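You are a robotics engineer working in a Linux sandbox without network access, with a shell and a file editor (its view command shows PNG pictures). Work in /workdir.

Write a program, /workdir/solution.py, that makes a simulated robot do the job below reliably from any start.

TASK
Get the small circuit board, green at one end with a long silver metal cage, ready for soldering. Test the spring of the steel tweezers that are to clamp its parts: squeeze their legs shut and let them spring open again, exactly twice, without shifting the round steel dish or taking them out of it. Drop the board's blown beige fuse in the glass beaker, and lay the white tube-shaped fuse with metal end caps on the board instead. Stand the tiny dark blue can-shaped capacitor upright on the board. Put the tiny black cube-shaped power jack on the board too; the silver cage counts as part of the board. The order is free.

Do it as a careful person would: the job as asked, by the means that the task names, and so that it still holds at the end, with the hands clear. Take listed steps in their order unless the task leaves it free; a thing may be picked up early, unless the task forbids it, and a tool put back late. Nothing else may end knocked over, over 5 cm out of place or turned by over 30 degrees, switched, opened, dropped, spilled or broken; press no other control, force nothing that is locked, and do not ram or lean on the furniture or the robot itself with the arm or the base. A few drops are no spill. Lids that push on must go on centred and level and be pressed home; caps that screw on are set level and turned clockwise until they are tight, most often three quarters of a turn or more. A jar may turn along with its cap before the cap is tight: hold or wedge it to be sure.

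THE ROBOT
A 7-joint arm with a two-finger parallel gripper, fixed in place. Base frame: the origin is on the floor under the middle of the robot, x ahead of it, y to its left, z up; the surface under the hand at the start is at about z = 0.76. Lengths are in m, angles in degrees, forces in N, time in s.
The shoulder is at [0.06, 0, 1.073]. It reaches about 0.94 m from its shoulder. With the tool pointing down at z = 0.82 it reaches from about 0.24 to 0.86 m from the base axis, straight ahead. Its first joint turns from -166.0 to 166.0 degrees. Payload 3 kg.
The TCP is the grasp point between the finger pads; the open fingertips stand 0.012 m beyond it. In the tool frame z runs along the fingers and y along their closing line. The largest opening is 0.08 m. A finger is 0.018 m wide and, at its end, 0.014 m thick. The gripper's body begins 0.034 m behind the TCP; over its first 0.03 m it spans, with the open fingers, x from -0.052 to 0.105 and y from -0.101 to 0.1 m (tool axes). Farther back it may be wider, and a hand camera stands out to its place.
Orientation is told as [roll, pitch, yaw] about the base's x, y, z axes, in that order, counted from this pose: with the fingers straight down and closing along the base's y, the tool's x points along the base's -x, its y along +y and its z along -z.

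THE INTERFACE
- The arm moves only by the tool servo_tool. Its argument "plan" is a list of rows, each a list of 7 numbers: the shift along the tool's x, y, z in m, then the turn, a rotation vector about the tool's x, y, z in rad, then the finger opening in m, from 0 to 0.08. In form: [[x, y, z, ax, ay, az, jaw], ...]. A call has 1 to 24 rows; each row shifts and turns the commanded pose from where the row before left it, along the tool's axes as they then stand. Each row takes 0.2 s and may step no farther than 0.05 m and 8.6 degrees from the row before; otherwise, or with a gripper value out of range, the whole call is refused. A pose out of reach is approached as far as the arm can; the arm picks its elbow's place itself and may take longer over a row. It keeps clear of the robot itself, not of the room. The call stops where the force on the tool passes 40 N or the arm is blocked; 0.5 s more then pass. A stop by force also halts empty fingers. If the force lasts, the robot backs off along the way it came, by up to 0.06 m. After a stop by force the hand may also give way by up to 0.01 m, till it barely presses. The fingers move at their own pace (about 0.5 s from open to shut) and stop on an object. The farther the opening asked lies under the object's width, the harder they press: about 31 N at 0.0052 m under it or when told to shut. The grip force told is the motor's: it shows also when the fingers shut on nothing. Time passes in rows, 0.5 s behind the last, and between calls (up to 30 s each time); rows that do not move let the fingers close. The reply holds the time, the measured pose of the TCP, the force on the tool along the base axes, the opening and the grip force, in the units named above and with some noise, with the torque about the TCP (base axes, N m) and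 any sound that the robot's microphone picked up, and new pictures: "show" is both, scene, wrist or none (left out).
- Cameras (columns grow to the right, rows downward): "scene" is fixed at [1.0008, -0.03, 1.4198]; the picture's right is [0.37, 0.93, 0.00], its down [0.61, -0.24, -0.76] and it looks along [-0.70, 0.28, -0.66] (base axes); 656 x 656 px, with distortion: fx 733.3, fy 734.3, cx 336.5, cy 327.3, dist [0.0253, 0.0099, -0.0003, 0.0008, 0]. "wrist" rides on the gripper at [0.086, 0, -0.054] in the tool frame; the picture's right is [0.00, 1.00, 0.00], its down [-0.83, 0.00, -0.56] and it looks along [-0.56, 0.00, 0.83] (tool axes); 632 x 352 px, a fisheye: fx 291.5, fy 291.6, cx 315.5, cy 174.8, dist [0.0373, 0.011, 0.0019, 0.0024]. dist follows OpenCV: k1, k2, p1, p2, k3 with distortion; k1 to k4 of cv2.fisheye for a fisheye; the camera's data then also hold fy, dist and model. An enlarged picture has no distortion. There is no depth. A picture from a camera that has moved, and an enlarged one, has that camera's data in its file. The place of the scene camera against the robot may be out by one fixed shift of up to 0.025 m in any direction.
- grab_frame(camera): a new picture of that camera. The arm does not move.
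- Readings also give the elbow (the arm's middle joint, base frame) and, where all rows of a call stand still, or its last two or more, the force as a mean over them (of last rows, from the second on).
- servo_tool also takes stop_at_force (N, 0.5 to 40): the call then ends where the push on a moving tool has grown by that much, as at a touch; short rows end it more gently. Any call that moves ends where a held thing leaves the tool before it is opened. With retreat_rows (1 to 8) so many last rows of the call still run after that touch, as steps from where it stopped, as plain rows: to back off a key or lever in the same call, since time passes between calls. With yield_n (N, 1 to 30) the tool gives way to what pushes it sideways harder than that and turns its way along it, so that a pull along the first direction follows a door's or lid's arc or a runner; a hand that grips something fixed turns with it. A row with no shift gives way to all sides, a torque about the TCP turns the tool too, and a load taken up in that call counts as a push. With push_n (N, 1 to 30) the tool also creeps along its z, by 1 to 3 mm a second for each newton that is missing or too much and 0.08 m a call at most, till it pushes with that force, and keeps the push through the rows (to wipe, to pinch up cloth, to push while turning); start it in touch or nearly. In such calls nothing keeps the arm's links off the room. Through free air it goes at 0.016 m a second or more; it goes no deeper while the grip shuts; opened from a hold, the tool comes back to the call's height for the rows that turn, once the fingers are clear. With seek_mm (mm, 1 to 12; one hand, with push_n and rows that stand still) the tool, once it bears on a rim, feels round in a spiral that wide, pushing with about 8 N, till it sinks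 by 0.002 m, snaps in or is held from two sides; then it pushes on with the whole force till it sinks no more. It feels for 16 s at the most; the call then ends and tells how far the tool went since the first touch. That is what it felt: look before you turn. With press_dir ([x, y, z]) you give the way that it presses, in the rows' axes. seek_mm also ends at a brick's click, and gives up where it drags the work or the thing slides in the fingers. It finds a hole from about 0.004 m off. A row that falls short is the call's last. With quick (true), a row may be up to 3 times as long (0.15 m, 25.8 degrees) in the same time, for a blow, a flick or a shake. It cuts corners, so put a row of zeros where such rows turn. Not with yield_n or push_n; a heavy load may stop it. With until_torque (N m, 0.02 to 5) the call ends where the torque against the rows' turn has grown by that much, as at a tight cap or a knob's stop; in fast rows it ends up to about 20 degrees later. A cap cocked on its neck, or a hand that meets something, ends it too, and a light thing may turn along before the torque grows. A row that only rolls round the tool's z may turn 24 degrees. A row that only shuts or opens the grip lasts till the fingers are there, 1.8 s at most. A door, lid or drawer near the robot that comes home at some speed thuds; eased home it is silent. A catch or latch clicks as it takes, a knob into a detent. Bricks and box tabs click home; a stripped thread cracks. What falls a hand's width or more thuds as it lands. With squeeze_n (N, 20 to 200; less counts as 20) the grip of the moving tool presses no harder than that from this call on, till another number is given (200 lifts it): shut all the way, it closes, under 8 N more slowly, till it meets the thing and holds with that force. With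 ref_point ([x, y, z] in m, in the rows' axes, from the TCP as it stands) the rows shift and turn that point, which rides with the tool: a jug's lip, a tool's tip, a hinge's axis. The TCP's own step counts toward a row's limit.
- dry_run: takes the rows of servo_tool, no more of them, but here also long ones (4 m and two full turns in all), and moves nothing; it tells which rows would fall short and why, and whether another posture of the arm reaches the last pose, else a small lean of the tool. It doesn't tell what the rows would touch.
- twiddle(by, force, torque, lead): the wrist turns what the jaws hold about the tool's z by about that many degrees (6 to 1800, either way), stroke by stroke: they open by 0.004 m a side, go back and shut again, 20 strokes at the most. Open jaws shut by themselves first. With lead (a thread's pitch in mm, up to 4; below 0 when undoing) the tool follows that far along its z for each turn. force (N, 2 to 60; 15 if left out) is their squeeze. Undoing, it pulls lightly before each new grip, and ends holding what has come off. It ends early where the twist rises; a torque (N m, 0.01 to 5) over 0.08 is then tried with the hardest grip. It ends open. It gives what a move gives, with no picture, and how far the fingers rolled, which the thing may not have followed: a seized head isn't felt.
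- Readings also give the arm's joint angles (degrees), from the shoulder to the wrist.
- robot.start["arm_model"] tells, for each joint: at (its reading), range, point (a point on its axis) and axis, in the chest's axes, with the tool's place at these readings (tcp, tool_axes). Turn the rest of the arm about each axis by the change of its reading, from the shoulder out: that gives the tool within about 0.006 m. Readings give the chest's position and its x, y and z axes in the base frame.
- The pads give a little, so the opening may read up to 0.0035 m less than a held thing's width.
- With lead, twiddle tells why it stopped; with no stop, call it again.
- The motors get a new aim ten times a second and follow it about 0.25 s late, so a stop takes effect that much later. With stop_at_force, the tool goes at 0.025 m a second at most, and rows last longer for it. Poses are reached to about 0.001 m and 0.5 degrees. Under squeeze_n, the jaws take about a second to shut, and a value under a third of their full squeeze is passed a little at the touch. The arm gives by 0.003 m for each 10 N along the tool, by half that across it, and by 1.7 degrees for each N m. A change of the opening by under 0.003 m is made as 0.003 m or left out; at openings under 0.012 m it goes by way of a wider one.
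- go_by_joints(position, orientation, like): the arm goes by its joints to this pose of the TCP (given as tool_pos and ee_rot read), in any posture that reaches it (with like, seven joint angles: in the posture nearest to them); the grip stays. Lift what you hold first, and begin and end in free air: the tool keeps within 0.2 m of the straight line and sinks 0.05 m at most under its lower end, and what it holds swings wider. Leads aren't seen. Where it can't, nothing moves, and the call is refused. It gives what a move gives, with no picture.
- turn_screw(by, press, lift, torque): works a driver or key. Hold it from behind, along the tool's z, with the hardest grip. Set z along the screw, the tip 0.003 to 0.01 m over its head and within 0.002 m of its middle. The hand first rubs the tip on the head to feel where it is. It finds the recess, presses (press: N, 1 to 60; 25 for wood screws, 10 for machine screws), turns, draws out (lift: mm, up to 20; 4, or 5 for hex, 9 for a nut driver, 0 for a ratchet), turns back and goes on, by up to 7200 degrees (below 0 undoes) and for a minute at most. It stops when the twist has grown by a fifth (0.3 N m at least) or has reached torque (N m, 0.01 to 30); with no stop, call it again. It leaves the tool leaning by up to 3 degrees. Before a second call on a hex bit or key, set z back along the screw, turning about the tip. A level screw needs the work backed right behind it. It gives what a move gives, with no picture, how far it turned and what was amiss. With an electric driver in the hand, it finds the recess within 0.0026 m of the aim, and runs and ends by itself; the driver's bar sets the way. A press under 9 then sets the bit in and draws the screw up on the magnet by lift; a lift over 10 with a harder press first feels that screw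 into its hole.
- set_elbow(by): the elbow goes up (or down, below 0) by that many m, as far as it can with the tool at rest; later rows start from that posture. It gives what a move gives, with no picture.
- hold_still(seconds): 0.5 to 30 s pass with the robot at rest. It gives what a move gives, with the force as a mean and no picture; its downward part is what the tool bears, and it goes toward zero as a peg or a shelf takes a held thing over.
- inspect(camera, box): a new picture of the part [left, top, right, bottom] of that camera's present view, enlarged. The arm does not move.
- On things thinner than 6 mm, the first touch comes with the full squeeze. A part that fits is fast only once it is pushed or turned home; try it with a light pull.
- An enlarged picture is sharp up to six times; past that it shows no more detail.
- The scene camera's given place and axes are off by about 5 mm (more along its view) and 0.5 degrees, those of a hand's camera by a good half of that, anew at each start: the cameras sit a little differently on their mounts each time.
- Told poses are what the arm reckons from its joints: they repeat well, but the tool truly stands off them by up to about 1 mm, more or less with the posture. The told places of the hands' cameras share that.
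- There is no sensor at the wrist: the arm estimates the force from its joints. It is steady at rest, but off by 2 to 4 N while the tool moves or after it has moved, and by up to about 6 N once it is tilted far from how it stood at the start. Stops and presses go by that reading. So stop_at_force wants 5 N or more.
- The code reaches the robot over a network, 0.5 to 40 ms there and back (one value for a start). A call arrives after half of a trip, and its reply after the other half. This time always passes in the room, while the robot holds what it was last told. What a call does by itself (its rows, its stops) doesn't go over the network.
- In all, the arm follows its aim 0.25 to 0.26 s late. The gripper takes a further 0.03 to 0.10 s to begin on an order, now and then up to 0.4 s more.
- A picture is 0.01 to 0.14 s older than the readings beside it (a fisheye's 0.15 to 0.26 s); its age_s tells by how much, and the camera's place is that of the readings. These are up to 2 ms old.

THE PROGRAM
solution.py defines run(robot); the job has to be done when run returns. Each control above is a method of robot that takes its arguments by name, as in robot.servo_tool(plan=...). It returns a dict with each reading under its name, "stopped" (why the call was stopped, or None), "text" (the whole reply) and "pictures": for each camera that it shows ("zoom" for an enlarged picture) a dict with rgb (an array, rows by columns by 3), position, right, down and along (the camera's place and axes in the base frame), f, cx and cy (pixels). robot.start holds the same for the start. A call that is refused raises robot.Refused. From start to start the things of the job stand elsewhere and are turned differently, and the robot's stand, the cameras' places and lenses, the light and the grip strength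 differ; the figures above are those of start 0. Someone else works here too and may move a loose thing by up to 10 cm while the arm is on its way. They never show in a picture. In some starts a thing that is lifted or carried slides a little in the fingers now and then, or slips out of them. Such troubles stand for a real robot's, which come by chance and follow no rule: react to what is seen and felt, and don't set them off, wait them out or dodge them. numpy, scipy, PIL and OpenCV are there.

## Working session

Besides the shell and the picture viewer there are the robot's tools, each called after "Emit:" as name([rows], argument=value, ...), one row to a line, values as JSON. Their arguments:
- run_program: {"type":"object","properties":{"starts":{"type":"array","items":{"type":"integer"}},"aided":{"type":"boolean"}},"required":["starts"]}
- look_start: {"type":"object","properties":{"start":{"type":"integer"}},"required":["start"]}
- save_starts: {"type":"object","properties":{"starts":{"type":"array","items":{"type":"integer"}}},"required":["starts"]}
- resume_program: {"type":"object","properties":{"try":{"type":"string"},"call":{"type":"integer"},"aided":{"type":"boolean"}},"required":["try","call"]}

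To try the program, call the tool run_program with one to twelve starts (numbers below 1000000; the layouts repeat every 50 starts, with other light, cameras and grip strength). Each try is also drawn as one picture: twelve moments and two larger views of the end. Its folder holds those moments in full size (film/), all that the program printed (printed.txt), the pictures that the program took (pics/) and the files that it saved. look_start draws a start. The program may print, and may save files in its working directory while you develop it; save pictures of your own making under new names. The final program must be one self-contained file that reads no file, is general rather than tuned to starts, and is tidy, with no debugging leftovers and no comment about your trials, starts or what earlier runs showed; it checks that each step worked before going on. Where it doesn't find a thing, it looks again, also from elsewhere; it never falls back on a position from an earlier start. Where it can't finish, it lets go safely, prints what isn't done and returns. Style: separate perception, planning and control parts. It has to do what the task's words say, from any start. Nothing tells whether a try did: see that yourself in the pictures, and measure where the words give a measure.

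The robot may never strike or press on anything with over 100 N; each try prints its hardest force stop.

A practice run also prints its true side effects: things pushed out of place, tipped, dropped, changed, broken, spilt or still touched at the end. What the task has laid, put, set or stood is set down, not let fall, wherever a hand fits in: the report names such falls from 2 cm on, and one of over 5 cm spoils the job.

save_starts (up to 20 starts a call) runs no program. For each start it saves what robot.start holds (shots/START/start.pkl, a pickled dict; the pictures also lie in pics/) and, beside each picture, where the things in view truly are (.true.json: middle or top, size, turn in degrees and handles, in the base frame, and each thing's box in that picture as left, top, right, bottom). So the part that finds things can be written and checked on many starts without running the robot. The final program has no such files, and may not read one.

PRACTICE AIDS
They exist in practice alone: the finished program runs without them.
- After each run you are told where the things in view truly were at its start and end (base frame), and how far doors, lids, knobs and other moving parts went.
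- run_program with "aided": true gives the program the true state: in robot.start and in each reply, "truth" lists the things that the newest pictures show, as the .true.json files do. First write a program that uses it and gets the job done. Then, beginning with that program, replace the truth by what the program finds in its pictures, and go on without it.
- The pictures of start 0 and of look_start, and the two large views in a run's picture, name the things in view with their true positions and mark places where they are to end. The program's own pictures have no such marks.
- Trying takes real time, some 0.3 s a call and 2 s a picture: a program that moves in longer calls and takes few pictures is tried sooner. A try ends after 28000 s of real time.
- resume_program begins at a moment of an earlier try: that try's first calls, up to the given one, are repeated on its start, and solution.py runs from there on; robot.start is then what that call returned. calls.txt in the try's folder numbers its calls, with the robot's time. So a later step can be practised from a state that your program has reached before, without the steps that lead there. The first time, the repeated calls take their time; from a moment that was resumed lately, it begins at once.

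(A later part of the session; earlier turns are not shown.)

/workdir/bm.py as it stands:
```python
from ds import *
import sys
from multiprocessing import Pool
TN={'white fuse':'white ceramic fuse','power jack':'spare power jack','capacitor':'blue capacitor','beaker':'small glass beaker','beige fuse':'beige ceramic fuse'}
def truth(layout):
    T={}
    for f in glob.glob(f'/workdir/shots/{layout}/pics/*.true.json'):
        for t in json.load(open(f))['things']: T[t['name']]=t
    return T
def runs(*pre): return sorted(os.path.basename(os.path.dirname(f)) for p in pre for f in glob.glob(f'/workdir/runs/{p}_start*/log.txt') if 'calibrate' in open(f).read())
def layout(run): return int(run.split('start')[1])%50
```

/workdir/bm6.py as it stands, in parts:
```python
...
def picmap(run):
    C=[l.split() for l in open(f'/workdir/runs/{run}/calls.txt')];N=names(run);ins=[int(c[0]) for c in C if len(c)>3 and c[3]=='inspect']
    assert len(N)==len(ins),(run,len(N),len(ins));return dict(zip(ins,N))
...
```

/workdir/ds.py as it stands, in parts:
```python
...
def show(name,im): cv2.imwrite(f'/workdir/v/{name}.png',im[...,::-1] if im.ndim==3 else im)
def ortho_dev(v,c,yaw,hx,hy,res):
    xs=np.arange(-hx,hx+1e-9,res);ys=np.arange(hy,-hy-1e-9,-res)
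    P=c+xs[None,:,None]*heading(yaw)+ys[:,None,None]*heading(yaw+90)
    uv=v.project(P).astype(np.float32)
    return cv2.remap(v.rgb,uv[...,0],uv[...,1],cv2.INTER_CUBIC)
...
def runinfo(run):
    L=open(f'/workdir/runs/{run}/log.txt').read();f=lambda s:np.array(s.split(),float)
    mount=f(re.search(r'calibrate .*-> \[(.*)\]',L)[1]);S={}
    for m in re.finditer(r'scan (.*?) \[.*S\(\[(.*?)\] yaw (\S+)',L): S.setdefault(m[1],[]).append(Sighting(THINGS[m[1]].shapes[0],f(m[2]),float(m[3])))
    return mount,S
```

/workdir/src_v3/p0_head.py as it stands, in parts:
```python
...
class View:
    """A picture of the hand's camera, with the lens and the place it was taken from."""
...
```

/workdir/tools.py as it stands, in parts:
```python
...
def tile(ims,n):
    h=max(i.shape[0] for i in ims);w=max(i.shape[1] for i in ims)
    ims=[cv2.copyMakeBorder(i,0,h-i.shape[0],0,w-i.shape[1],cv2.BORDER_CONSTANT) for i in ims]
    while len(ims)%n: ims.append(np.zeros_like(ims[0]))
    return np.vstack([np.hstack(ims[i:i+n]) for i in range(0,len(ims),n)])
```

Emit:
run_program(starts=[20,21,22,23,24,25,26,27,28])

```text
start 20: the program ran to its end; ended at 627 s after 330 calls; force stops 0; side effects: none; picture: runs/027_start20/film.png
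truly, at the start (base frame, m): tweezers leg middle [0.547, 0.142, 0.778], turned to -0.0 degrees (shut 0.0, open 5.0); beige ceramic fuse middle [0.334, 0.391, 0.769], turned -45.0 degrees; small glass beaker middle [0.281, 0.331, 0.788], turned -125.0 degrees; blue capacitor middle [0.477, 0.429, 0.77], turned -164.0 degrees; card slot board middle [0.349, 0.377, 0.763], turned -45.0 degrees; white ceramic fuse middle [0.552, 0.486, 0.763], turned -58.0 degrees; spare power jack middle [0.385, 0.198, 0.765], turned 136.0 degrees; steel tweezers middle [0.553, 0.144, 0.778], turned -47.0 degrees; steel parts dish middle [0.561, 0.137, 0.781], turned -45.0 degrees; power resistor middle [0.61, 0.285, 0.765], turned -35.0 degrees
truly, at the end (base frame, m): tweezers leg middle [0.548, 0.142, 0.778], turned to -0.0 degrees (shut 0.0, open 5.0); beige ceramic fuse middle [0.28, 0.335, 0.772], turned -43.0 degrees; small glass beaker middle [0.281, 0.331, 0.788], turned -125.0 degrees; blue capacitor middle [0.354, 0.376, 0.776], turned 140.0 degrees; card slot board middle [0.349, 0.377, 0.763], turned -45.0 degrees; white ceramic fuse middle [0.331, 0.389, 0.769], turned 0.0 degrees; spare power jack middle [0.313, 0.408, 0.771], turned -165.0 degrees; steel tweezers middle [0.553, 0.144, 0.778], turned -49.0 degrees; steel parts dish middle [0.561, 0.137, 0.781], turned -46.0 degrees; power resistor middle [0.61, 0.285, 0.765], turned -35.0 degrees
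truly, parts that move: tweezers leg turns from 0 (shut) to 5 (open) degrees: -0 at the start, -0 to 5.3 on the way, -0 at the end; solder station heat knob turns from 0 (shut) to 180 (open) degrees: 0 at the start, 0 to 0 on the way, 0 at the end; supply volts knob turns from 0 (shut) to 270 (open) degrees: 0 at the start, 0 to 0 on the way, 0 at the end; supply current limit knob turns from 0 (shut) to 270 (open) degrees: 0 at the start, 0 to 0 on the way, 0 at the end; supply power switch turns from 0 (shut) to 40 (open) degrees: -0 at the start, -0 to -0 on the way, -0 at the end
Trouble in move_part: the hand came down on something
The board is ready for soldering.

start 21: the program ran to its end; ended at 593 s after 308 calls; force stops 0; side effects: none; picture: runs/027_start21/film.png
truly, at the start (base frame, m): tweezers leg middle [0.588, 0.252, 0.778], turned to -0.0 degrees (shut 0.0, open 5.0); beige ceramic fuse middle [0.375, 0.501, 0.769], turned -45.0 degrees; small glass beaker middle [0.296, 0.352, 0.788], turned 76.0 degrees; blue capacitor middle [0.701, 0.522, 0.77], turned -101.0 degrees; card slot board middle [0.39, 0.487, 0.763], turned -45.0 degrees; white ceramic fuse middle [0.583, 0.443, 0.763], turned 82.0 degrees; spare power jack middle [0.493, 0.422, 0.765], turned -98.0 degrees; grey penlight cell middle [0.482, 0.565, 0.767], turned 49.0 degrees; blue penlight cell middle [0.432, 0.615, 0.767], turned 35.0 degrees; coin cell middle [0.361, 0.629, 0.762], turned -45.0 degrees; steel tweezers middle [0.594, 0.255, 0.778], turned -47.0 degrees; spare processor chip middle [0.375, 0.678, 0.762], turned -39.0 degrees; steel parts dish middle [0.602, 0.247, 0.781], turned -45.0 degrees; power resistor middle [0.651, 0.395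, 0.765], turned -35.0 degrees; soldering iron cord middle [0.599, 0.599, 0.766]; black test probe middle [0.309, 0.746, 0.765], turned -136.0 degrees
truly, at the end (base frame, m): tweezers leg middle [0.588, 0.252, 0.778], turned to -0.0 degrees (shut 0.0, open 5.0); beige ceramic fuse middle [0.298, 0.349, 0.772], turned -134.0 degrees; small glass beaker middle [0.296, 0.352, 0.788], turned 76.0 degrees; blue capacitor middle [0.388, 0.484, 0.776], turned -16.0 degrees; card slot board middle [0.39, 0.487, 0.763], turned -45.0 degrees; white ceramic fuse middle [0.37, 0.501, 0.769], turned 45.0 degrees; spare power jack middle [0.353, 0.52, 0.771], turned 30.0 degrees; grey penlight cell middle [0.482, 0.565, 0.767], turned 49.0 degrees
truly, parts that move: tweezers leg turns from 0 (shut) to 5 (open) degrees: -0 at the start, -0 to 5.3 on the way, -0 at the end; multimeter dial turns from 0 (shut) to 144 (open) degrees: 0 at the start, 0 to 0 on the way, 0 at the end; brush slider slides from 0 (shut) to 19 (open) mm: 0 at the start, 0 to 0 on the way, 0 at the end; solder station heat knob turns from 0 (shut) to 180 (open) degrees: 0 at the start, 0 to 0 on the way, 0 at the end; supply volts knob turns from 0 (shut) to 270 (open) degrees: 0 at the start, 0 to 0 on the way, 0 at the end; supply current limit knob turns from 0 (shut) to 270 (open) degrees: 0 at the start, 0 to 0 on the way, 0 at the end; supply power switch turns from 0 (shut) to 40 (open) degrees: -0 at the start, -0 to -0 on the way, -0 at the end
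The board is ready for soldering.

start 22: the program ran to its end; ended at 637 s after 332 calls; force stops 1, the hardest at 40 N; side effects: none; picture: runs/027_start22/film.png
truly, at the start (base frame, m): tweezers leg middle [0.745, 0.096, 0.778], turned to -0.0 degrees (shut 0.0, open 5.0); beige ceramic fuse middle [0.532, 0.345, 0.769], turned -45.0 degrees; small glass beaker middle [0.443, 0.207, 0.788], turned 160.0 degrees; blue capacitor middle [0.737, 0.343, 0.77], turned -77.0 degrees; card slot board middle [0.546, 0.33, 0.763], turned -45.0 degrees; white ceramic fuse middle [0.877, 0.204, 0.763], turned 139.0 degrees; spare power jack middle [0.522, 0.157, 0.765], turned 62.0 degrees; grey penlight cell middle [0.638, 0.408, 0.767], turned 49.0 degrees; coin cell middle [0.518, 0.472, 0.762], turned -45.0 degrees; blue penlight cell middle [0.589, 0.458, 0.767], turned 35.0 degrees; steel tweezers middle [0.751, 0.098, 0.778], turned -47.0 degrees; spare processor chip middle [0.532, 0.521, 0.762], turned -39.0 degrees; steel parts dish middle [0.759, 0.09, 0.781], turned -45.0 degrees; supply volts knob middle [0.762, 0.473, 0.826], turned to 0.0 degrees (shut 0.0, open 270.0); power resistor middle [0.808, 0.239, 0.765], turned -35.0 degrees; supply current limit knob middle [0.802, 0.433, 0.826], turned to 0.0 degrees (shut 0.0, open 270.0)
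truly, at the end (base frame, m): tweezers leg middle [0.745, 0.096, 0.778], turned to -0.0 degrees (shut 0.0, open 5.0); beige ceramic fuse middle [0.443, 0.207, 0.772], turned 28.0 degrees; small glass beaker middle [0.443, 0.207, 0.788], turned 160.0 degrees; blue capacitor middle [0.545, 0.328, 0.776], turned -132.0 degrees; card slot board middle [0.547, 0.331, 0.763], turned -45.0 degrees; white ceramic fuse middle [0.529, 0.343, 0.769], turned 45.0 degrees; spare power jack middle [0.511, 0.362, 0.771], turned -105.0 degrees; coin cell middle [0.518, 0.472, 0.762], turned -45.0 degrees
truly, parts that move: tweezers leg turns from 0 (shut) to 5 (open) degrees: -0 at the start, -0 to 5.3 on the way, -0 at the end; supply volts knob turns from 0 (shut) to 270 (open) degrees: 0 at the start, 0 to 0 on the way, 0 at the end; supply current limit knob turns from 0 (shut) to 270 (open) degrees: 0 at the start, 0 to 0 on the way, 0 at the end; multimeter dial turns from 0 (shut) to 144 (open) degrees: 0 at the start, 0 to 0 on the way, 0 at the end; brush slider slides from 0 (shut) to 19 (open) mm: 0 at the start, 0 to 0 on the way, 0 at the end; solder station heat knob turns from 0 (shut) to 180 (open) degrees: 0 at the start, 0 to 0 on the way, 0 at the end; supply power switch turns from 0 (shut) to 40 (open) degrees: -0 at the start, -0 to -0 on the way, -0 at the end; top left parts cabinet drawer slides from 0 (shut) to 125 (open) mm: 0 at the start, 0 to 0 on the way, 0 at the end
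Trouble in move_part: the jaws did not close on the white fuse
The board is ready for soldering.

start 23: the program ran to its end; ended at 642 s after 324 calls; force stops 0; side effects: none; picture: runs/027_start23/film.png
truly, at the start (base frame, m): tweezers leg middle [0.591, 0.179, 0.778], turned to -0.0 degrees (shut 0.0, open 5.0); beige ceramic fuse middle [0.378, 0.428, 0.769], turned -45.0 degrees; small glass beaker middle [0.326, 0.508, 0.788], turned -168.0 degrees; blue capacitor middle [0.719, 0.401, 0.77], turned -170.0 degrees; card slot board middle [0.392, 0.414, 0.763], turned -45.0 degrees; white ceramic fuse middle [0.699, 0.222, 0.763], turned -21.0 degrees; spare power jack middle [0.344, 0.388, 0.765], turned 43.0 degrees; grey penlight cell middle [0.484, 0.492, 0.767], turned 49.0 degrees; steel tweezers middle [0.597, 0.181, 0.778], turned -47.0 degrees; blue penlight cell middle [0.435, 0.541, 0.767], turned 35.0 degrees; steel parts dish middle [0.605, 0.174, 0.781], turned -45.0 degrees; coin cell middle [0.364, 0.555, 0.762], turned -45.0 degrees; power resistor middle [0.654, 0.322, 0.765], turned -35.0 degrees; spare processor chip middle [0.378, 0.605, 0.762], turned -39.0 degrees; supply volts knob middle [0.691, 0.472, 0.826], turned to 0.0 degrees (shut 0.0, open 270.0); supply current limit knob middle [0.731, 0.433, 0.826], turned to 0.0 degrees (shut 0.0, open 270.0)
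truly, at the end (base frame, m): tweezers leg middle [0.591, 0.179, 0.778], turned to -0.0 degrees (shut 0.0, open 5.0); small glass beaker middle [0.326, 0.508, 0.788], turned -168.0 degrees; blue capacitor middle [0.392, 0.409, 0.776], turned -151.0 degrees; card slot board middle [0.393, 0.414, 0.763], turned -45.0 degrees; white ceramic fuse middle [0.373, 0.427, 0.769], turned 0.0 degrees; spare power jack middle [0.356, 0.444, 0.771], turned 90.0 degrees; coin cell middle [0.364, 0.555, 0.762], turned -45.0 degrees; blue penlight cell middle [0.435, 0.541, 0.767], turned 35.0 degrees; grey penlight cell middle [0.484, 0.492, 0.767], turned 49.0 degrees; spare processor chip middle [0.378, 0.605, 0.762], turned -39.0 degrees
truly, parts that move: tweezers leg turns from 0 (shut) to 5 (open) degrees: -0 at the start, -0 to 5.3 on the way, -0 at the end; supply volts knob turns from 0 (shut) to 270 (open) degrees: 0 at the start, 0 to 0 on the way, 0 at the end; supply current limit knob turns from 0 (shut) to 270 (open) degrees: 0 at the start, 0 to 0 on the way, 0 at the end; multimeter dial turns from 0 (shut) to 144 (open) degrees: 0 at the start, 0 to 0 on the way, 0 at the end; brush slider slides from 0 (shut) to 19 (open) mm: 0 at the start, 0 to 0 on the way, 0 at the end; solder station heat knob turns from 0 (shut) to 180 (open) degrees: 0 at the start, 0 to 0 on the way, 0 at the end; supply power switch turns from 0 (shut) to 40 (open) degrees: -0 at the start, -0 to -0 on the way, -0 at the end; top left parts cabinet drawer slides from 0 (shut) to 125 (open) mm: 0 at the start, 0 to 0 on the way, 0 at the end
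Lost sight of the capacitor; looking again.
The board is ready for soldering.

start 24: the program ran to its end; ended at 586 s after 307 calls; force stops 0; side effects: none; picture: runs/027_start24/film.png
truly, at the start (base frame, m): tweezers leg middle [0.524, 0.175, 0.778], turned to -0.0 degrees (shut 0.0, open 5.0); beige ceramic fuse middle [0.311, 0.424, 0.769], turned -45.0 degrees; small glass beaker middle [0.266, 0.355, 0.788], turned -18.0 degrees; blue capacitor middle [0.505, 0.286, 0.77], turned -27.0 degrees; card slot board middle [0.325, 0.41, 0.763], turned -45.0 degrees; white ceramic fuse middle [0.527, 0.418, 0.763], turned -28.0 degrees; spare power jack middle [0.437, 0.262, 0.765], turned 97.0 degrees; coin cell middle [0.297, 0.552, 0.762], turned -45.0 degrees; blue penlight cell middle [0.368, 0.538, 0.767], turned 35.0 degrees; spare processor chip middle [0.311, 0.601, 0.762], turned -39.0 degrees; grey penlight cell middle [0.417, 0.488, 0.767], turned 49.0 degrees; black test probe middle [0.238, 0.675, 0.765], turned -136.0 degrees; red test probe middle [0.214, 0.7, 0.765], turned -136.0 degrees; black test lead middle [0.061, 0.639, 0.767]; memory module middle [0.414, 0.718, 0.761], turned -37.0 degrees; soldering iron cord middle [0.528, 0.528, 0.766]
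truly, at the end (base frame, m): tweezers leg middle [0.524, 0.176, 0.778], turned to -0.0 degrees (shut 0.0, open 5.0); beige ceramic fuse middle [0.267, 0.354, 0.772], turned -123.0 degrees; small glass beaker middle [0.266, 0.355, 0.788], turned -18.0 degrees; blue capacitor middle [0.323, 0.407, 0.776], turned 158.0 degrees; card slot board middle [0.324, 0.409, 0.763], turned -45.0 degrees; white ceramic fuse middle [0.307, 0.42, 0.769], turned 14.0 degrees; spare power jack middle [0.289, 0.441, 0.771], turned 90.0 degrees; grey penlight cell middle [0.417, 0.488, 0.767], turned 49.0 degrees; blue penlight cell middle [0.368, 0.538, 0.767], turned 35.0 degrees; coin cell middle [0.297, 0.552, 0.762], turned -45.0 degrees; spare processor chip middle [0.311, 0.601, 0.762], turned -39.0 degrees
truly, parts that move: tweezers leg turns from 0 (shut) to 5 (open) degrees: -0 at the start, -0 to 5.3 on the way, -0 at the end; multimeter dial turns from 0 (shut) to 144 (open) degrees: 0 at the start, 0 to 0 on the way, 0 at the end; brush slider slides from 0 (shut) to 19 (open) mm: 0 at the start, 0 to 0 on the way, 0 at the end; solder station heat knob turns from 0 (shut) to 180 (open) degrees: 0 at the start, 0 to 0 on the way, 0 at the end; supply volts knob turns from 0 (shut) to 270 (open) degrees: 0 at the start, 0 to 0 on the way, 0 at the end; supply current limit knob turns from 0 (shut) to 270 (open) degrees: 0 at the start, 0 to 0 on the way, 0 at the end; supply power switch turns from 0 (shut) to 40 (open) degrees: -0 at the start, -0 to -0 on the way, -0 at the end
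The board is ready for soldering.

start 25: the program ran to its end; ended at 590 s after 307 calls; force stops 0; side effects: none; picture: runs/027_start25/film.png
truly, at the start (base frame, m): tweezers leg middle [0.477, -0.287, 0.778], turned to -0.0 degrees (shut 0.0, open 5.0); beige ceramic fuse middle [0.503, 0.04, 0.769], turned -90.0 degrees; small glass beaker middle [0.407, 0.01, 0.788], turned 47.0 degrees; blue capacitor middle [0.727, -0.093, 0.77], turned -12.0 degrees; card slot board middle [0.503, 0.02, 0.763], turned -90.0 degrees; white ceramic fuse middle [0.737, -0.201, 0.763], turned -42.0 degrees; spare power jack middle [0.547, -0.098, 0.765], turned 6.0 degrees; steel tweezers middle [0.483, -0.289, 0.778], turned -92.0 degrees; steel parts dish middle [0.483, -0.3, 0.781], turned -90.0 degrees
truly, at the end (base frame, m): tweezers leg middle [0.477, -0.287, 0.778], turned to -0.0 degrees (shut 0.0, open 5.0); beige ceramic fuse middle [0.408, 0.005, 0.772], turned 172.0 degrees; small glass beaker middle [0.407, 0.01, 0.788], turned 47.0 degrees; blue capacitor middle [0.499, 0.011, 0.776], turned 38.0 degrees; card slot board middle [0.503, 0.02, 0.763], turned -90.0 degrees; white ceramic fuse middle [0.499, 0.042, 0.769], turned -16.0 degrees; spare power jack middle [0.499, 0.066, 0.771], turned 60.0 degrees; steel tweezers middle [0.483, -0.289, 0.778], turned -93.0 degrees; steel parts dish middle [0.483, -0.3, 0.781], turned -91.0 degrees; power resistor middle [0.623, -0.23, 0.765], turned -80.0 degrees; grey penlight cell middle [0.623, 0.01, 0.767], turned 4.0 degrees
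truly, parts that move: tweezers leg turns from 0 (shut) to 5 (open) degrees: -0 at the start, -0 to 5.3 on the way, -0 at the end; multimeter dial turns from 0 (shut) to 144 (open) degrees: 0 at the start, 0 to 0 on the way, 0 at the end; solder station heat knob turns from 0 (shut) to 180 (open) degrees: 0 at the start, 0 to 0 on the way, 0 at the end; supply volts knob turns from 0 (shut) to 270 (open) degrees: 0 at the start, 0 to 0 on the way, 0 at the end; supply current limit knob turns from 0 (shut) to 270 (open) degrees: 0 at the start, 0 to 0 on the way, 0 at the end; supply power switch turns from 0 (shut) to 40 (open) degrees: -0 at the start, -0 to -0 on the way, -0 at the end
The board is ready for soldering.

start 26: the program ran to its end; ended at 596 s after 309 calls; force stops 0; side effects: none; picture: runs/027_start26/film.png
truly, at the start (base frame, m): tweezers leg middle [0.54, -0.237, 0.778], turned to -0.0 degrees (shut 0.0, open 5.0); beige ceramic fuse middle [0.566, 0.09, 0.769], turned -90.0 degrees; small glass beaker middle [0.47, 0.084, 0.788], turned 114.0 degrees; blue capacitor middle [0.719, -0.309, 0.77], turned 76.0 degrees; card slot board middle [0.566, 0.07, 0.763], turned -90.0 degrees; white ceramic fuse middle [0.757, 0.068, 0.763], turned -17.0 degrees; spare power jack middle [0.572, -0.045, 0.765], turned 105.0 degrees; coin cell middle [0.646, 0.19, 0.762], turned -90.0 degrees
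truly, at the end (base frame, m): tweezers leg middle [0.54, -0.236, 0.778], turned to -0.0 degrees (shut 0.0, open 5.0); beige ceramic fuse middle [0.467, 0.084, 0.772], turned -80.0 degrees; small glass beaker middle [0.47, 0.084, 0.788], turned 114.0 degrees; blue capacitor middle [0.562, 0.066, 0.776], turned 41.0 degrees; card slot board middle [0.566, 0.07, 0.763], turned -90.0 degrees; white ceramic fuse middle [0.563, 0.093, 0.769], turned 180.0 degrees; spare power jack middle [0.562, 0.12, 0.771], turned 150.0 degrees; grey penlight cell middle [0.686, 0.06, 0.767], turned 4.0 degrees; coin cell middle [0.646, 0.19, 0.762], turned -90.0 degrees; blue penlight cell middle [0.686, 0.13, 0.767], turned -10.0 degrees
truly, parts that move: tweezers leg turns from 0 (shut) to 5 (open) degrees: -0 at the start, -0 to 5.3 on the way, -0 at the end; multimeter dial turns from 0 (shut) to 144 (open) degrees: 0 at the start, 0 to 0 on the way, 0 at the end; brush slider slides from 0 (shut) to 19 (open) mm: 0 at the start, 0 to 0 on the way, 0 at the end; solder station heat knob turns from 0 (shut) to 180 (open) degrees: 0 at the start, 0 to 0 on the way, 0 at the end; supply volts knob turns from 0 (shut) to 270 (open) degrees: 0 at the start, 0 to 0 on the way, 0 at the end; supply current limit knob turns from 0 (shut) to 270 (open) degrees: 0 at the start, 0 to 0 on the way, 0 at the end; supply power switch turns from 0 (shut) to 40 (open) degrees: -0 at the start, -0 to -0 on the way, -0 at the end; top left parts cabinet drawer slides from 0 (shut) to 125 (open) mm: 0 at the start, 0 to 0 on the way, 0 at the end
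The board is ready for soldering.

start 27: the program ran to its end; ended at 649 s after 328 calls; force stops 0; side effects: none; picture: runs/027_start27/film.png
truly, at the start (base frame, m): tweezers leg middle [0.494, -0.402, 0.778], turned to -0.0 degrees (shut 0.0, open 5.0); beige ceramic fuse middle [0.52, -0.075, 0.769], turned -90.0 degrees; small glass beaker middle [0.54, 0.136, 0.788], turned 175.0 degrees; blue capacitor middle [0.729, -0.226, 0.77], turned -15.0 degrees; card slot board middle [0.52, -0.095, 0.763], turned -90.0 degrees; white ceramic fuse middle [0.747, -0.378, 0.763], turned 139.0 degrees; spare power jack middle [0.435, -0.161, 0.765], turned -3.0 degrees; steel tweezers middle [0.5, -0.404, 0.778], turned -92.0 degrees; steel parts dish middle [0.5, -0.415, 0.781], turned -90.0 degrees
truly, at the end (base frame, m): tweezers leg middle [0.494, -0.402, 0.778], turned to -0.0 degrees (shut 0.0, open 5.0); small glass beaker middle [0.54, 0.136, 0.788], turned 175.0 degrees; blue capacitor middle [0.516, -0.097, 0.776], turned -79.0 degrees; card slot board middle [0.52, -0.095, 0.763], turned -90.0 degrees; white ceramic fuse middle [0.516, -0.072, 0.769], turned 180.0 degrees; spare power jack middle [0.516, -0.047, 0.771], turned -75.0 degrees; steel tweezers middle [0.5, -0.404, 0.778], turned -93.0 degrees; steel parts dish middle [0.5, -0.415, 0.781], turned -90.0 degrees; power resistor middle [0.64, -0.345, 0.765], turned -80.0 degrees
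truly, parts that move: tweezers leg turns from 0 (shut) to 5 (open) degrees: -0 at the start, -0 to 5.3 on the way, -0 at the end; solder station heat knob turns from 0 (shut) to 180 (open) degrees: 0 at the start, 0 to 0 on the way, 0 at the end; supply volts knob turns from 0 (shut) to 270 (open) degrees: 0 at the start, 0 to 0 on the way, 0 at the end; supply current limit knob turns from 0 (shut) to 270 (open) degrees: 0 at the start, 0 to 0 on the way, 0 at the end; supply power switch turns from 0 (shut) to 40 (open) degrees: -0 at the start, -0 to -0 on the way, -0 at the end; top left parts cabinet drawer slides from 0 (shut) to 125 (open) mm: 0 at the start, 0 to 0 on the way, 0 at the end; middle left parts cabinet drawer slides from 0 (shut) to 125 (open) mm: 0 at the start, 0 to 0 on the way, 0 at the end
Lost sight of the capacitor; looking again.
The board is ready for soldering.

start 28: the program ran to its end; ended at 624 s after 310 calls; force stops 0; side effects: none; picture: runs/027_start28/film.png
truly, at the start (base frame, m): tweezers leg middle [0.544, -0.209, 0.778], turned to -0.0 degrees (shut 0.0, open 5.0); beige ceramic fuse middle [0.57, 0.118, 0.769], turned -90.0 degrees; small glass beaker middle [0.378, 0.032, 0.788], turned 120.0 degrees; blue capacitor middle [0.678, 0.032, 0.77], turned 106.0 degrees; card slot board middle [0.57, 0.098, 0.763], turned -90.0 degrees; white ceramic fuse middle [0.781, -0.218, 0.763], turned -121.0 degrees; spare power jack middle [0.429, 0.098, 0.765], turned 111.0 degrees; steel tweezers middle [0.55, -0.211, 0.778], turned -92.0 degrees; steel parts dish middle [0.55, -0.222, 0.781], turned -90.0 degrees
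truly, at the end (base frame, m): tweezers leg middle [0.544, -0.209, 0.778], turned to -0.0 degrees (shut 0.0, open 5.0); beige ceramic fuse middle [0.378, 0.032, 0.772], turned 179.0 degrees; small glass beaker middle [0.378, 0.032, 0.788], turned 120.0 degrees; blue capacitor middle [0.566, 0.096, 0.776], turned 162.0 degrees; card slot board middle [0.57, 0.098, 0.763], turned -90.0 degrees; white ceramic fuse middle [0.565, 0.122, 0.769], turned 150.0 degrees; spare power jack middle [0.567, 0.146, 0.771], turned 151.0 degrees; steel tweezers middle [0.55, -0.211, 0.778], turned -93.0 degrees; steel parts dish middle [0.55, -0.222, 0.781], turned -91.0 degrees; power resistor middle [0.69, -0.152, 0.765], turned -80.0 degrees
truly, parts that move: tweezers leg turns from 0 (shut) to 5 (open) degrees: -0 at the start, -0 to 5.3 on the way, -0 at the end; multimeter dial turns from 0 (shut) to 144 (open) degrees: 0 at the start, 0 to 0 on the way, 0 at the end; supply volts knob turns from 0 (shut) to 270 (open) degrees: 0 at the start, 0 to 0 on the way, 0 at the end; solder station heat knob turns from 0 (shut) to 180 (open) degrees: 0 at the start, 0 to 0 on the way, 0 at the end; supply current limit knob turns from 0 (shut) to 270 (open) degrees: 0 at the start, 0 to 0 on the way, 0 at the end; supply power switch turns from 0 (shut) to 40 (open) degrees: -0 at the start, -0 to -0 on the way, -0 at the end
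The board is ready for soldering.
```

```bash
cd /workdir; grep -n -B7 -A16 "did not close" runs/027_start22/log.txt | cut -c1-210 | head -34; grep -h "!!" runs/027_start22/log.txt | grep -i "passed\|40" | cut -c1-250;  grep -n -B7 -A12 "came down" runs/027_start20/log.txt | cut -c1-200 | head -24; for s in 23 27; do grep "is_in_place beige\|recognise beige" runs/027_start$s/log.txt; done
```

```text
48-165 set_jaws 0.0401 -> 0.0400
49-   follow S([0.8766 0.2036 0.7632] yaw 139.3 sc 0.85) d [-0.3  1. ]
50-   follow S([0.8765 0.2033 0.7632] yaw 139.8 sc 0.75) d [-0.2 -0.3]
51-170 approach white fuse . -> M([0.8765 0.2033 0.7752] yaw 5 lean 20 open 0.0401 cost 5.85 90)
52-171 lower_onto P([0.8765 0.2033 0.7752] 5 20) -> 0.0002
53-172 set_jaws 0.0000 -> 0.0000
54-173 set_jaws 0.0401 -> 0.0400
55:173 pick_up RAISED Setback('the jaws did not close on the white fuse') 
56-174 recover -> None
57-186 scan white fuse [0.8765 0.2033 0.7632] 0 -> S([0.8771 0.2019 0.7632] yaw 170.1 sc 0.88)
58-187 choose white fuse . -> M([0.8771 0.2019 0.7752] yaw 185 lean -20 open 0.0265 cost 6.85 90)
59-188 set_jaws 0.0265 -> 0.0259
60-   follow S([0.8765 0.2021 0.7632] yaw 170.5 sc 0.82) d [-0.6  0.2]
61-   follow S([0.8764 0.2025 0.7632] yaw 170.5 sc 0.68) d [-0.   0.4]
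62-   refollow S([0.8765 0.2027 0.7632] yaw 171.3 sc 0.77) d [-0.   0.6]
63-194 approach white fuse . -> M([0.8765 0.2027 0.7752] yaw 186 lean -20 open 0.0265 cost 6.85 90)
64-195 lower_onto P([0.8765 0.2027 0.7752] 186 -20) -> -0.0002
65-196 servo_tool !! stopped in row 1: the force on the tool passed its limit at 40 N (the readings are from after the stop); the commanded pose is now the measured one [0.8762, 0.2031, 0.7752] 0.0048 []
66-196 set_jaws 0.0000 -> 0.0048
67-197 pick_up white fuse -> None
68-198 choose board . -> M([0.5282 0.3432 0.7812] yaw 45 lean -20 open 0.0163 cost 0.06 )
69-   follow S([0.5458 0.3297 0.766 ] yaw 315.0 sc 1.00) d [-0. -0.]
70-   follow S([0.5457 0.3301 0.766 ] yaw 314.9 sc 1.00) d [-0.1  0.4]
71-   follow S([0.5456 0.3299 0.766 ] yaw 315.0 sc 0.82) d [-0.2 -0.2]
196 servo_tool !! stopped in row 1: the force on the tool passed its limit at 40 N (the readings are from after the stop); the commanded pose is now the measured one [0.8762, 0.2031, 0.7752] 0.0048 []
48-167 choose white fuse . -> M([0.552  0.4856 0.773 ] yaw 122 lean 0 open 0.0204 cost 0.40 90)
49-168 set_jaws 0.0204 -> 0.0206
50-   follow S([0.5519 0.4858 0.7632] yaw 121.9 sc 0.84) d [-0.1  0.2]
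51-   follow S([0.552  0.4858 0.7632] yaw 122.0 sc 0.82) d [0.1 0. ]
52-173 approach white fuse . -> M([0.552  0.4858 0.773 ] yaw 122 lean 0 open 0.0204 cost 0.40 90)
53-174 servo_tool !! stopped in row 10: the force on the tool changed by as much as was asked; the commanded pose now lies on the row's line, as far along as the tool got [0.5522, 0.4865, 0.7762] 0.02
54-174 lower_onto P([0.552  0.4858 0.773 ] 122 0) -> 0.0032
55:174 pick_up RAISED Setback('the hand came down on something') 
56-175 recover -> None
57-187 scan white fuse [0.552  0.4858 0.7632] 0 -> S([0.5521 0.4857 0.7632] yaw 121.9 sc 0.87)
58-188 choose white fuse . -> M([0.5521 0.4857 0.773 ] yaw 32 lean 0 open 0.0460 cost 3.05 0)
59-189 set_jaws 0.0460 -> 0.0456
60-   follow S([0.5523 0.4856 0.7632] yaw 121.9 sc 0.94) d [ 0.3 -0.1]
61-   follow S([0.5524 0.4857 0.7632] yaw 122.2 sc 0.90) d [0.1 0.1]
62-194 approach white fuse . -> M([0.5524 0.4857 0.773 ] yaw 32 lean 0 open 0.0460 cost 3.05 0)
63-195 lower_onto P([0.5524 0.4857 0.773 ] 32 0) -> -0.0004
64-196 set_jaws 0.0000 -> 0.0307
65-197 pick_up white fuse -> None
66-198 choose board . -> M([0.3306 0.3904 0.7786] yaw 90 lean 0 open 0.0420 cost 3.56 )
67-   follow S([0.3486 0.3764 0.766 ] yaw 314.9 sc 0.99) d [ 0.3 -0.5]
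   recognise beige fuse S([0.3182 0.5134 0.7722] yaw 59.3 sc 0.88)
151 is_in_place beige fuse -> True
   recognise beige fuse S([0.3181 0.5134 0.7722] yaw 59.3 sc 0.89)
311 is_in_place beige fuse -> True
   recognise beige fuse S([0.5387 0.1375 0.7722] yaw 16.4 sc 0.86)
152 is_in_place beige fuse -> True
   recognise beige fuse S([0.5387 0.1376 0.7722] yaw 16.4 sc 0.86)
315 is_in_place beige fuse -> True
```

View /workdir/runs/027_start22/film.png

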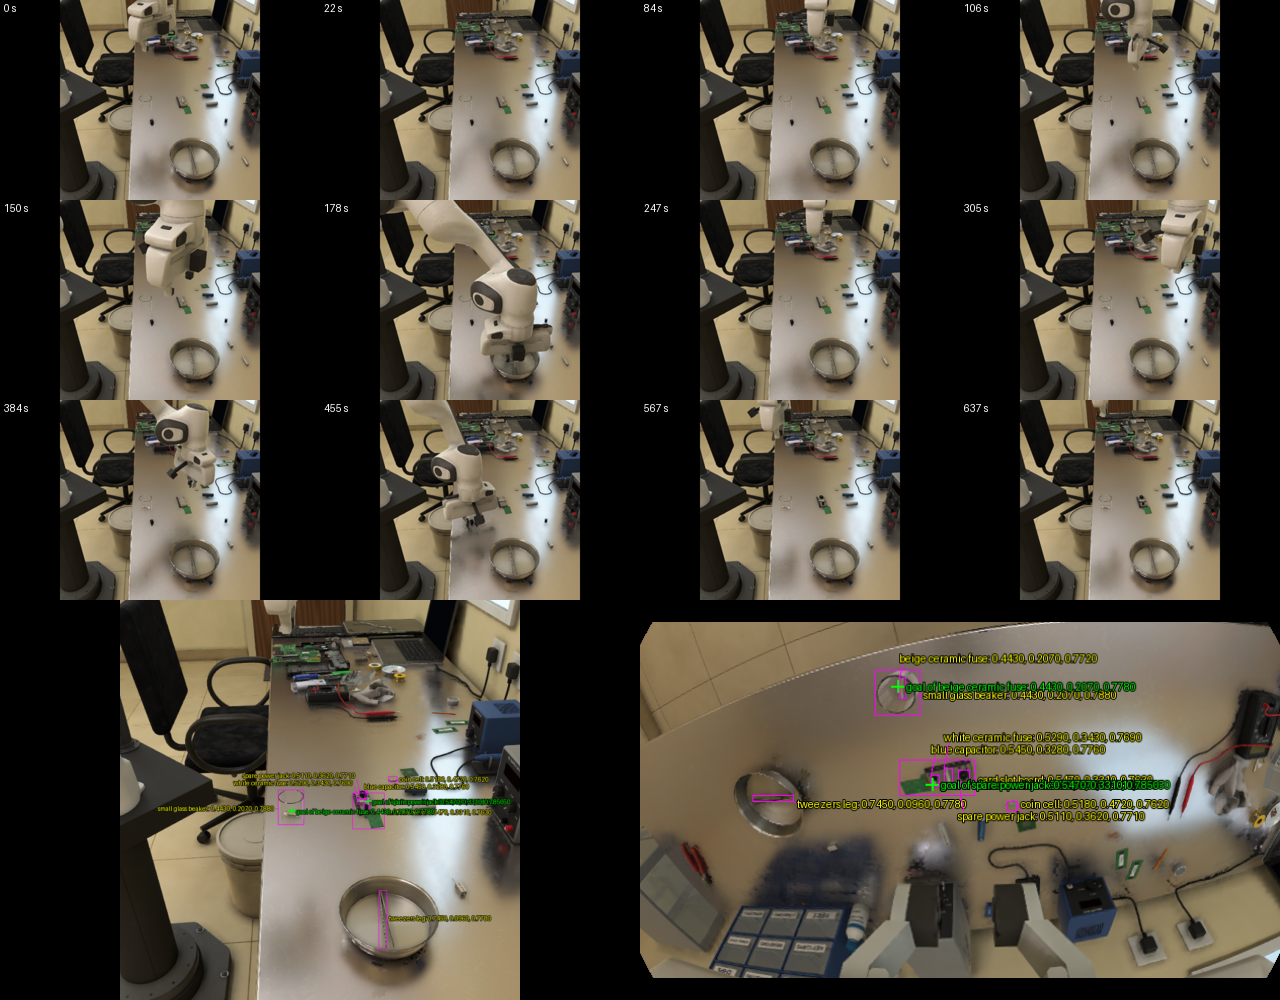

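```bash
cd /workdir; cat > t25.py <<'E'
from bm6 import *
ims=[]
for run,call,p,y in (('027_start20',167,[.552,.4858,.7632],122),('024_start116',165,[.5831,.5227,.7632],143)):
    mount,S=runinfo(run);pm=picmap(run);K=np.array(sorted(pm))
    for k in (K[K<=call][-4],K[K<=call+7][-1]):
        ims.append(ortho_dev(View(pic(run,pm[k]),mount),np.array(p),y,.04,.04,.00025))
show('a',tile(ims,4))
E
python t25.py
```

```text
(no output)
```

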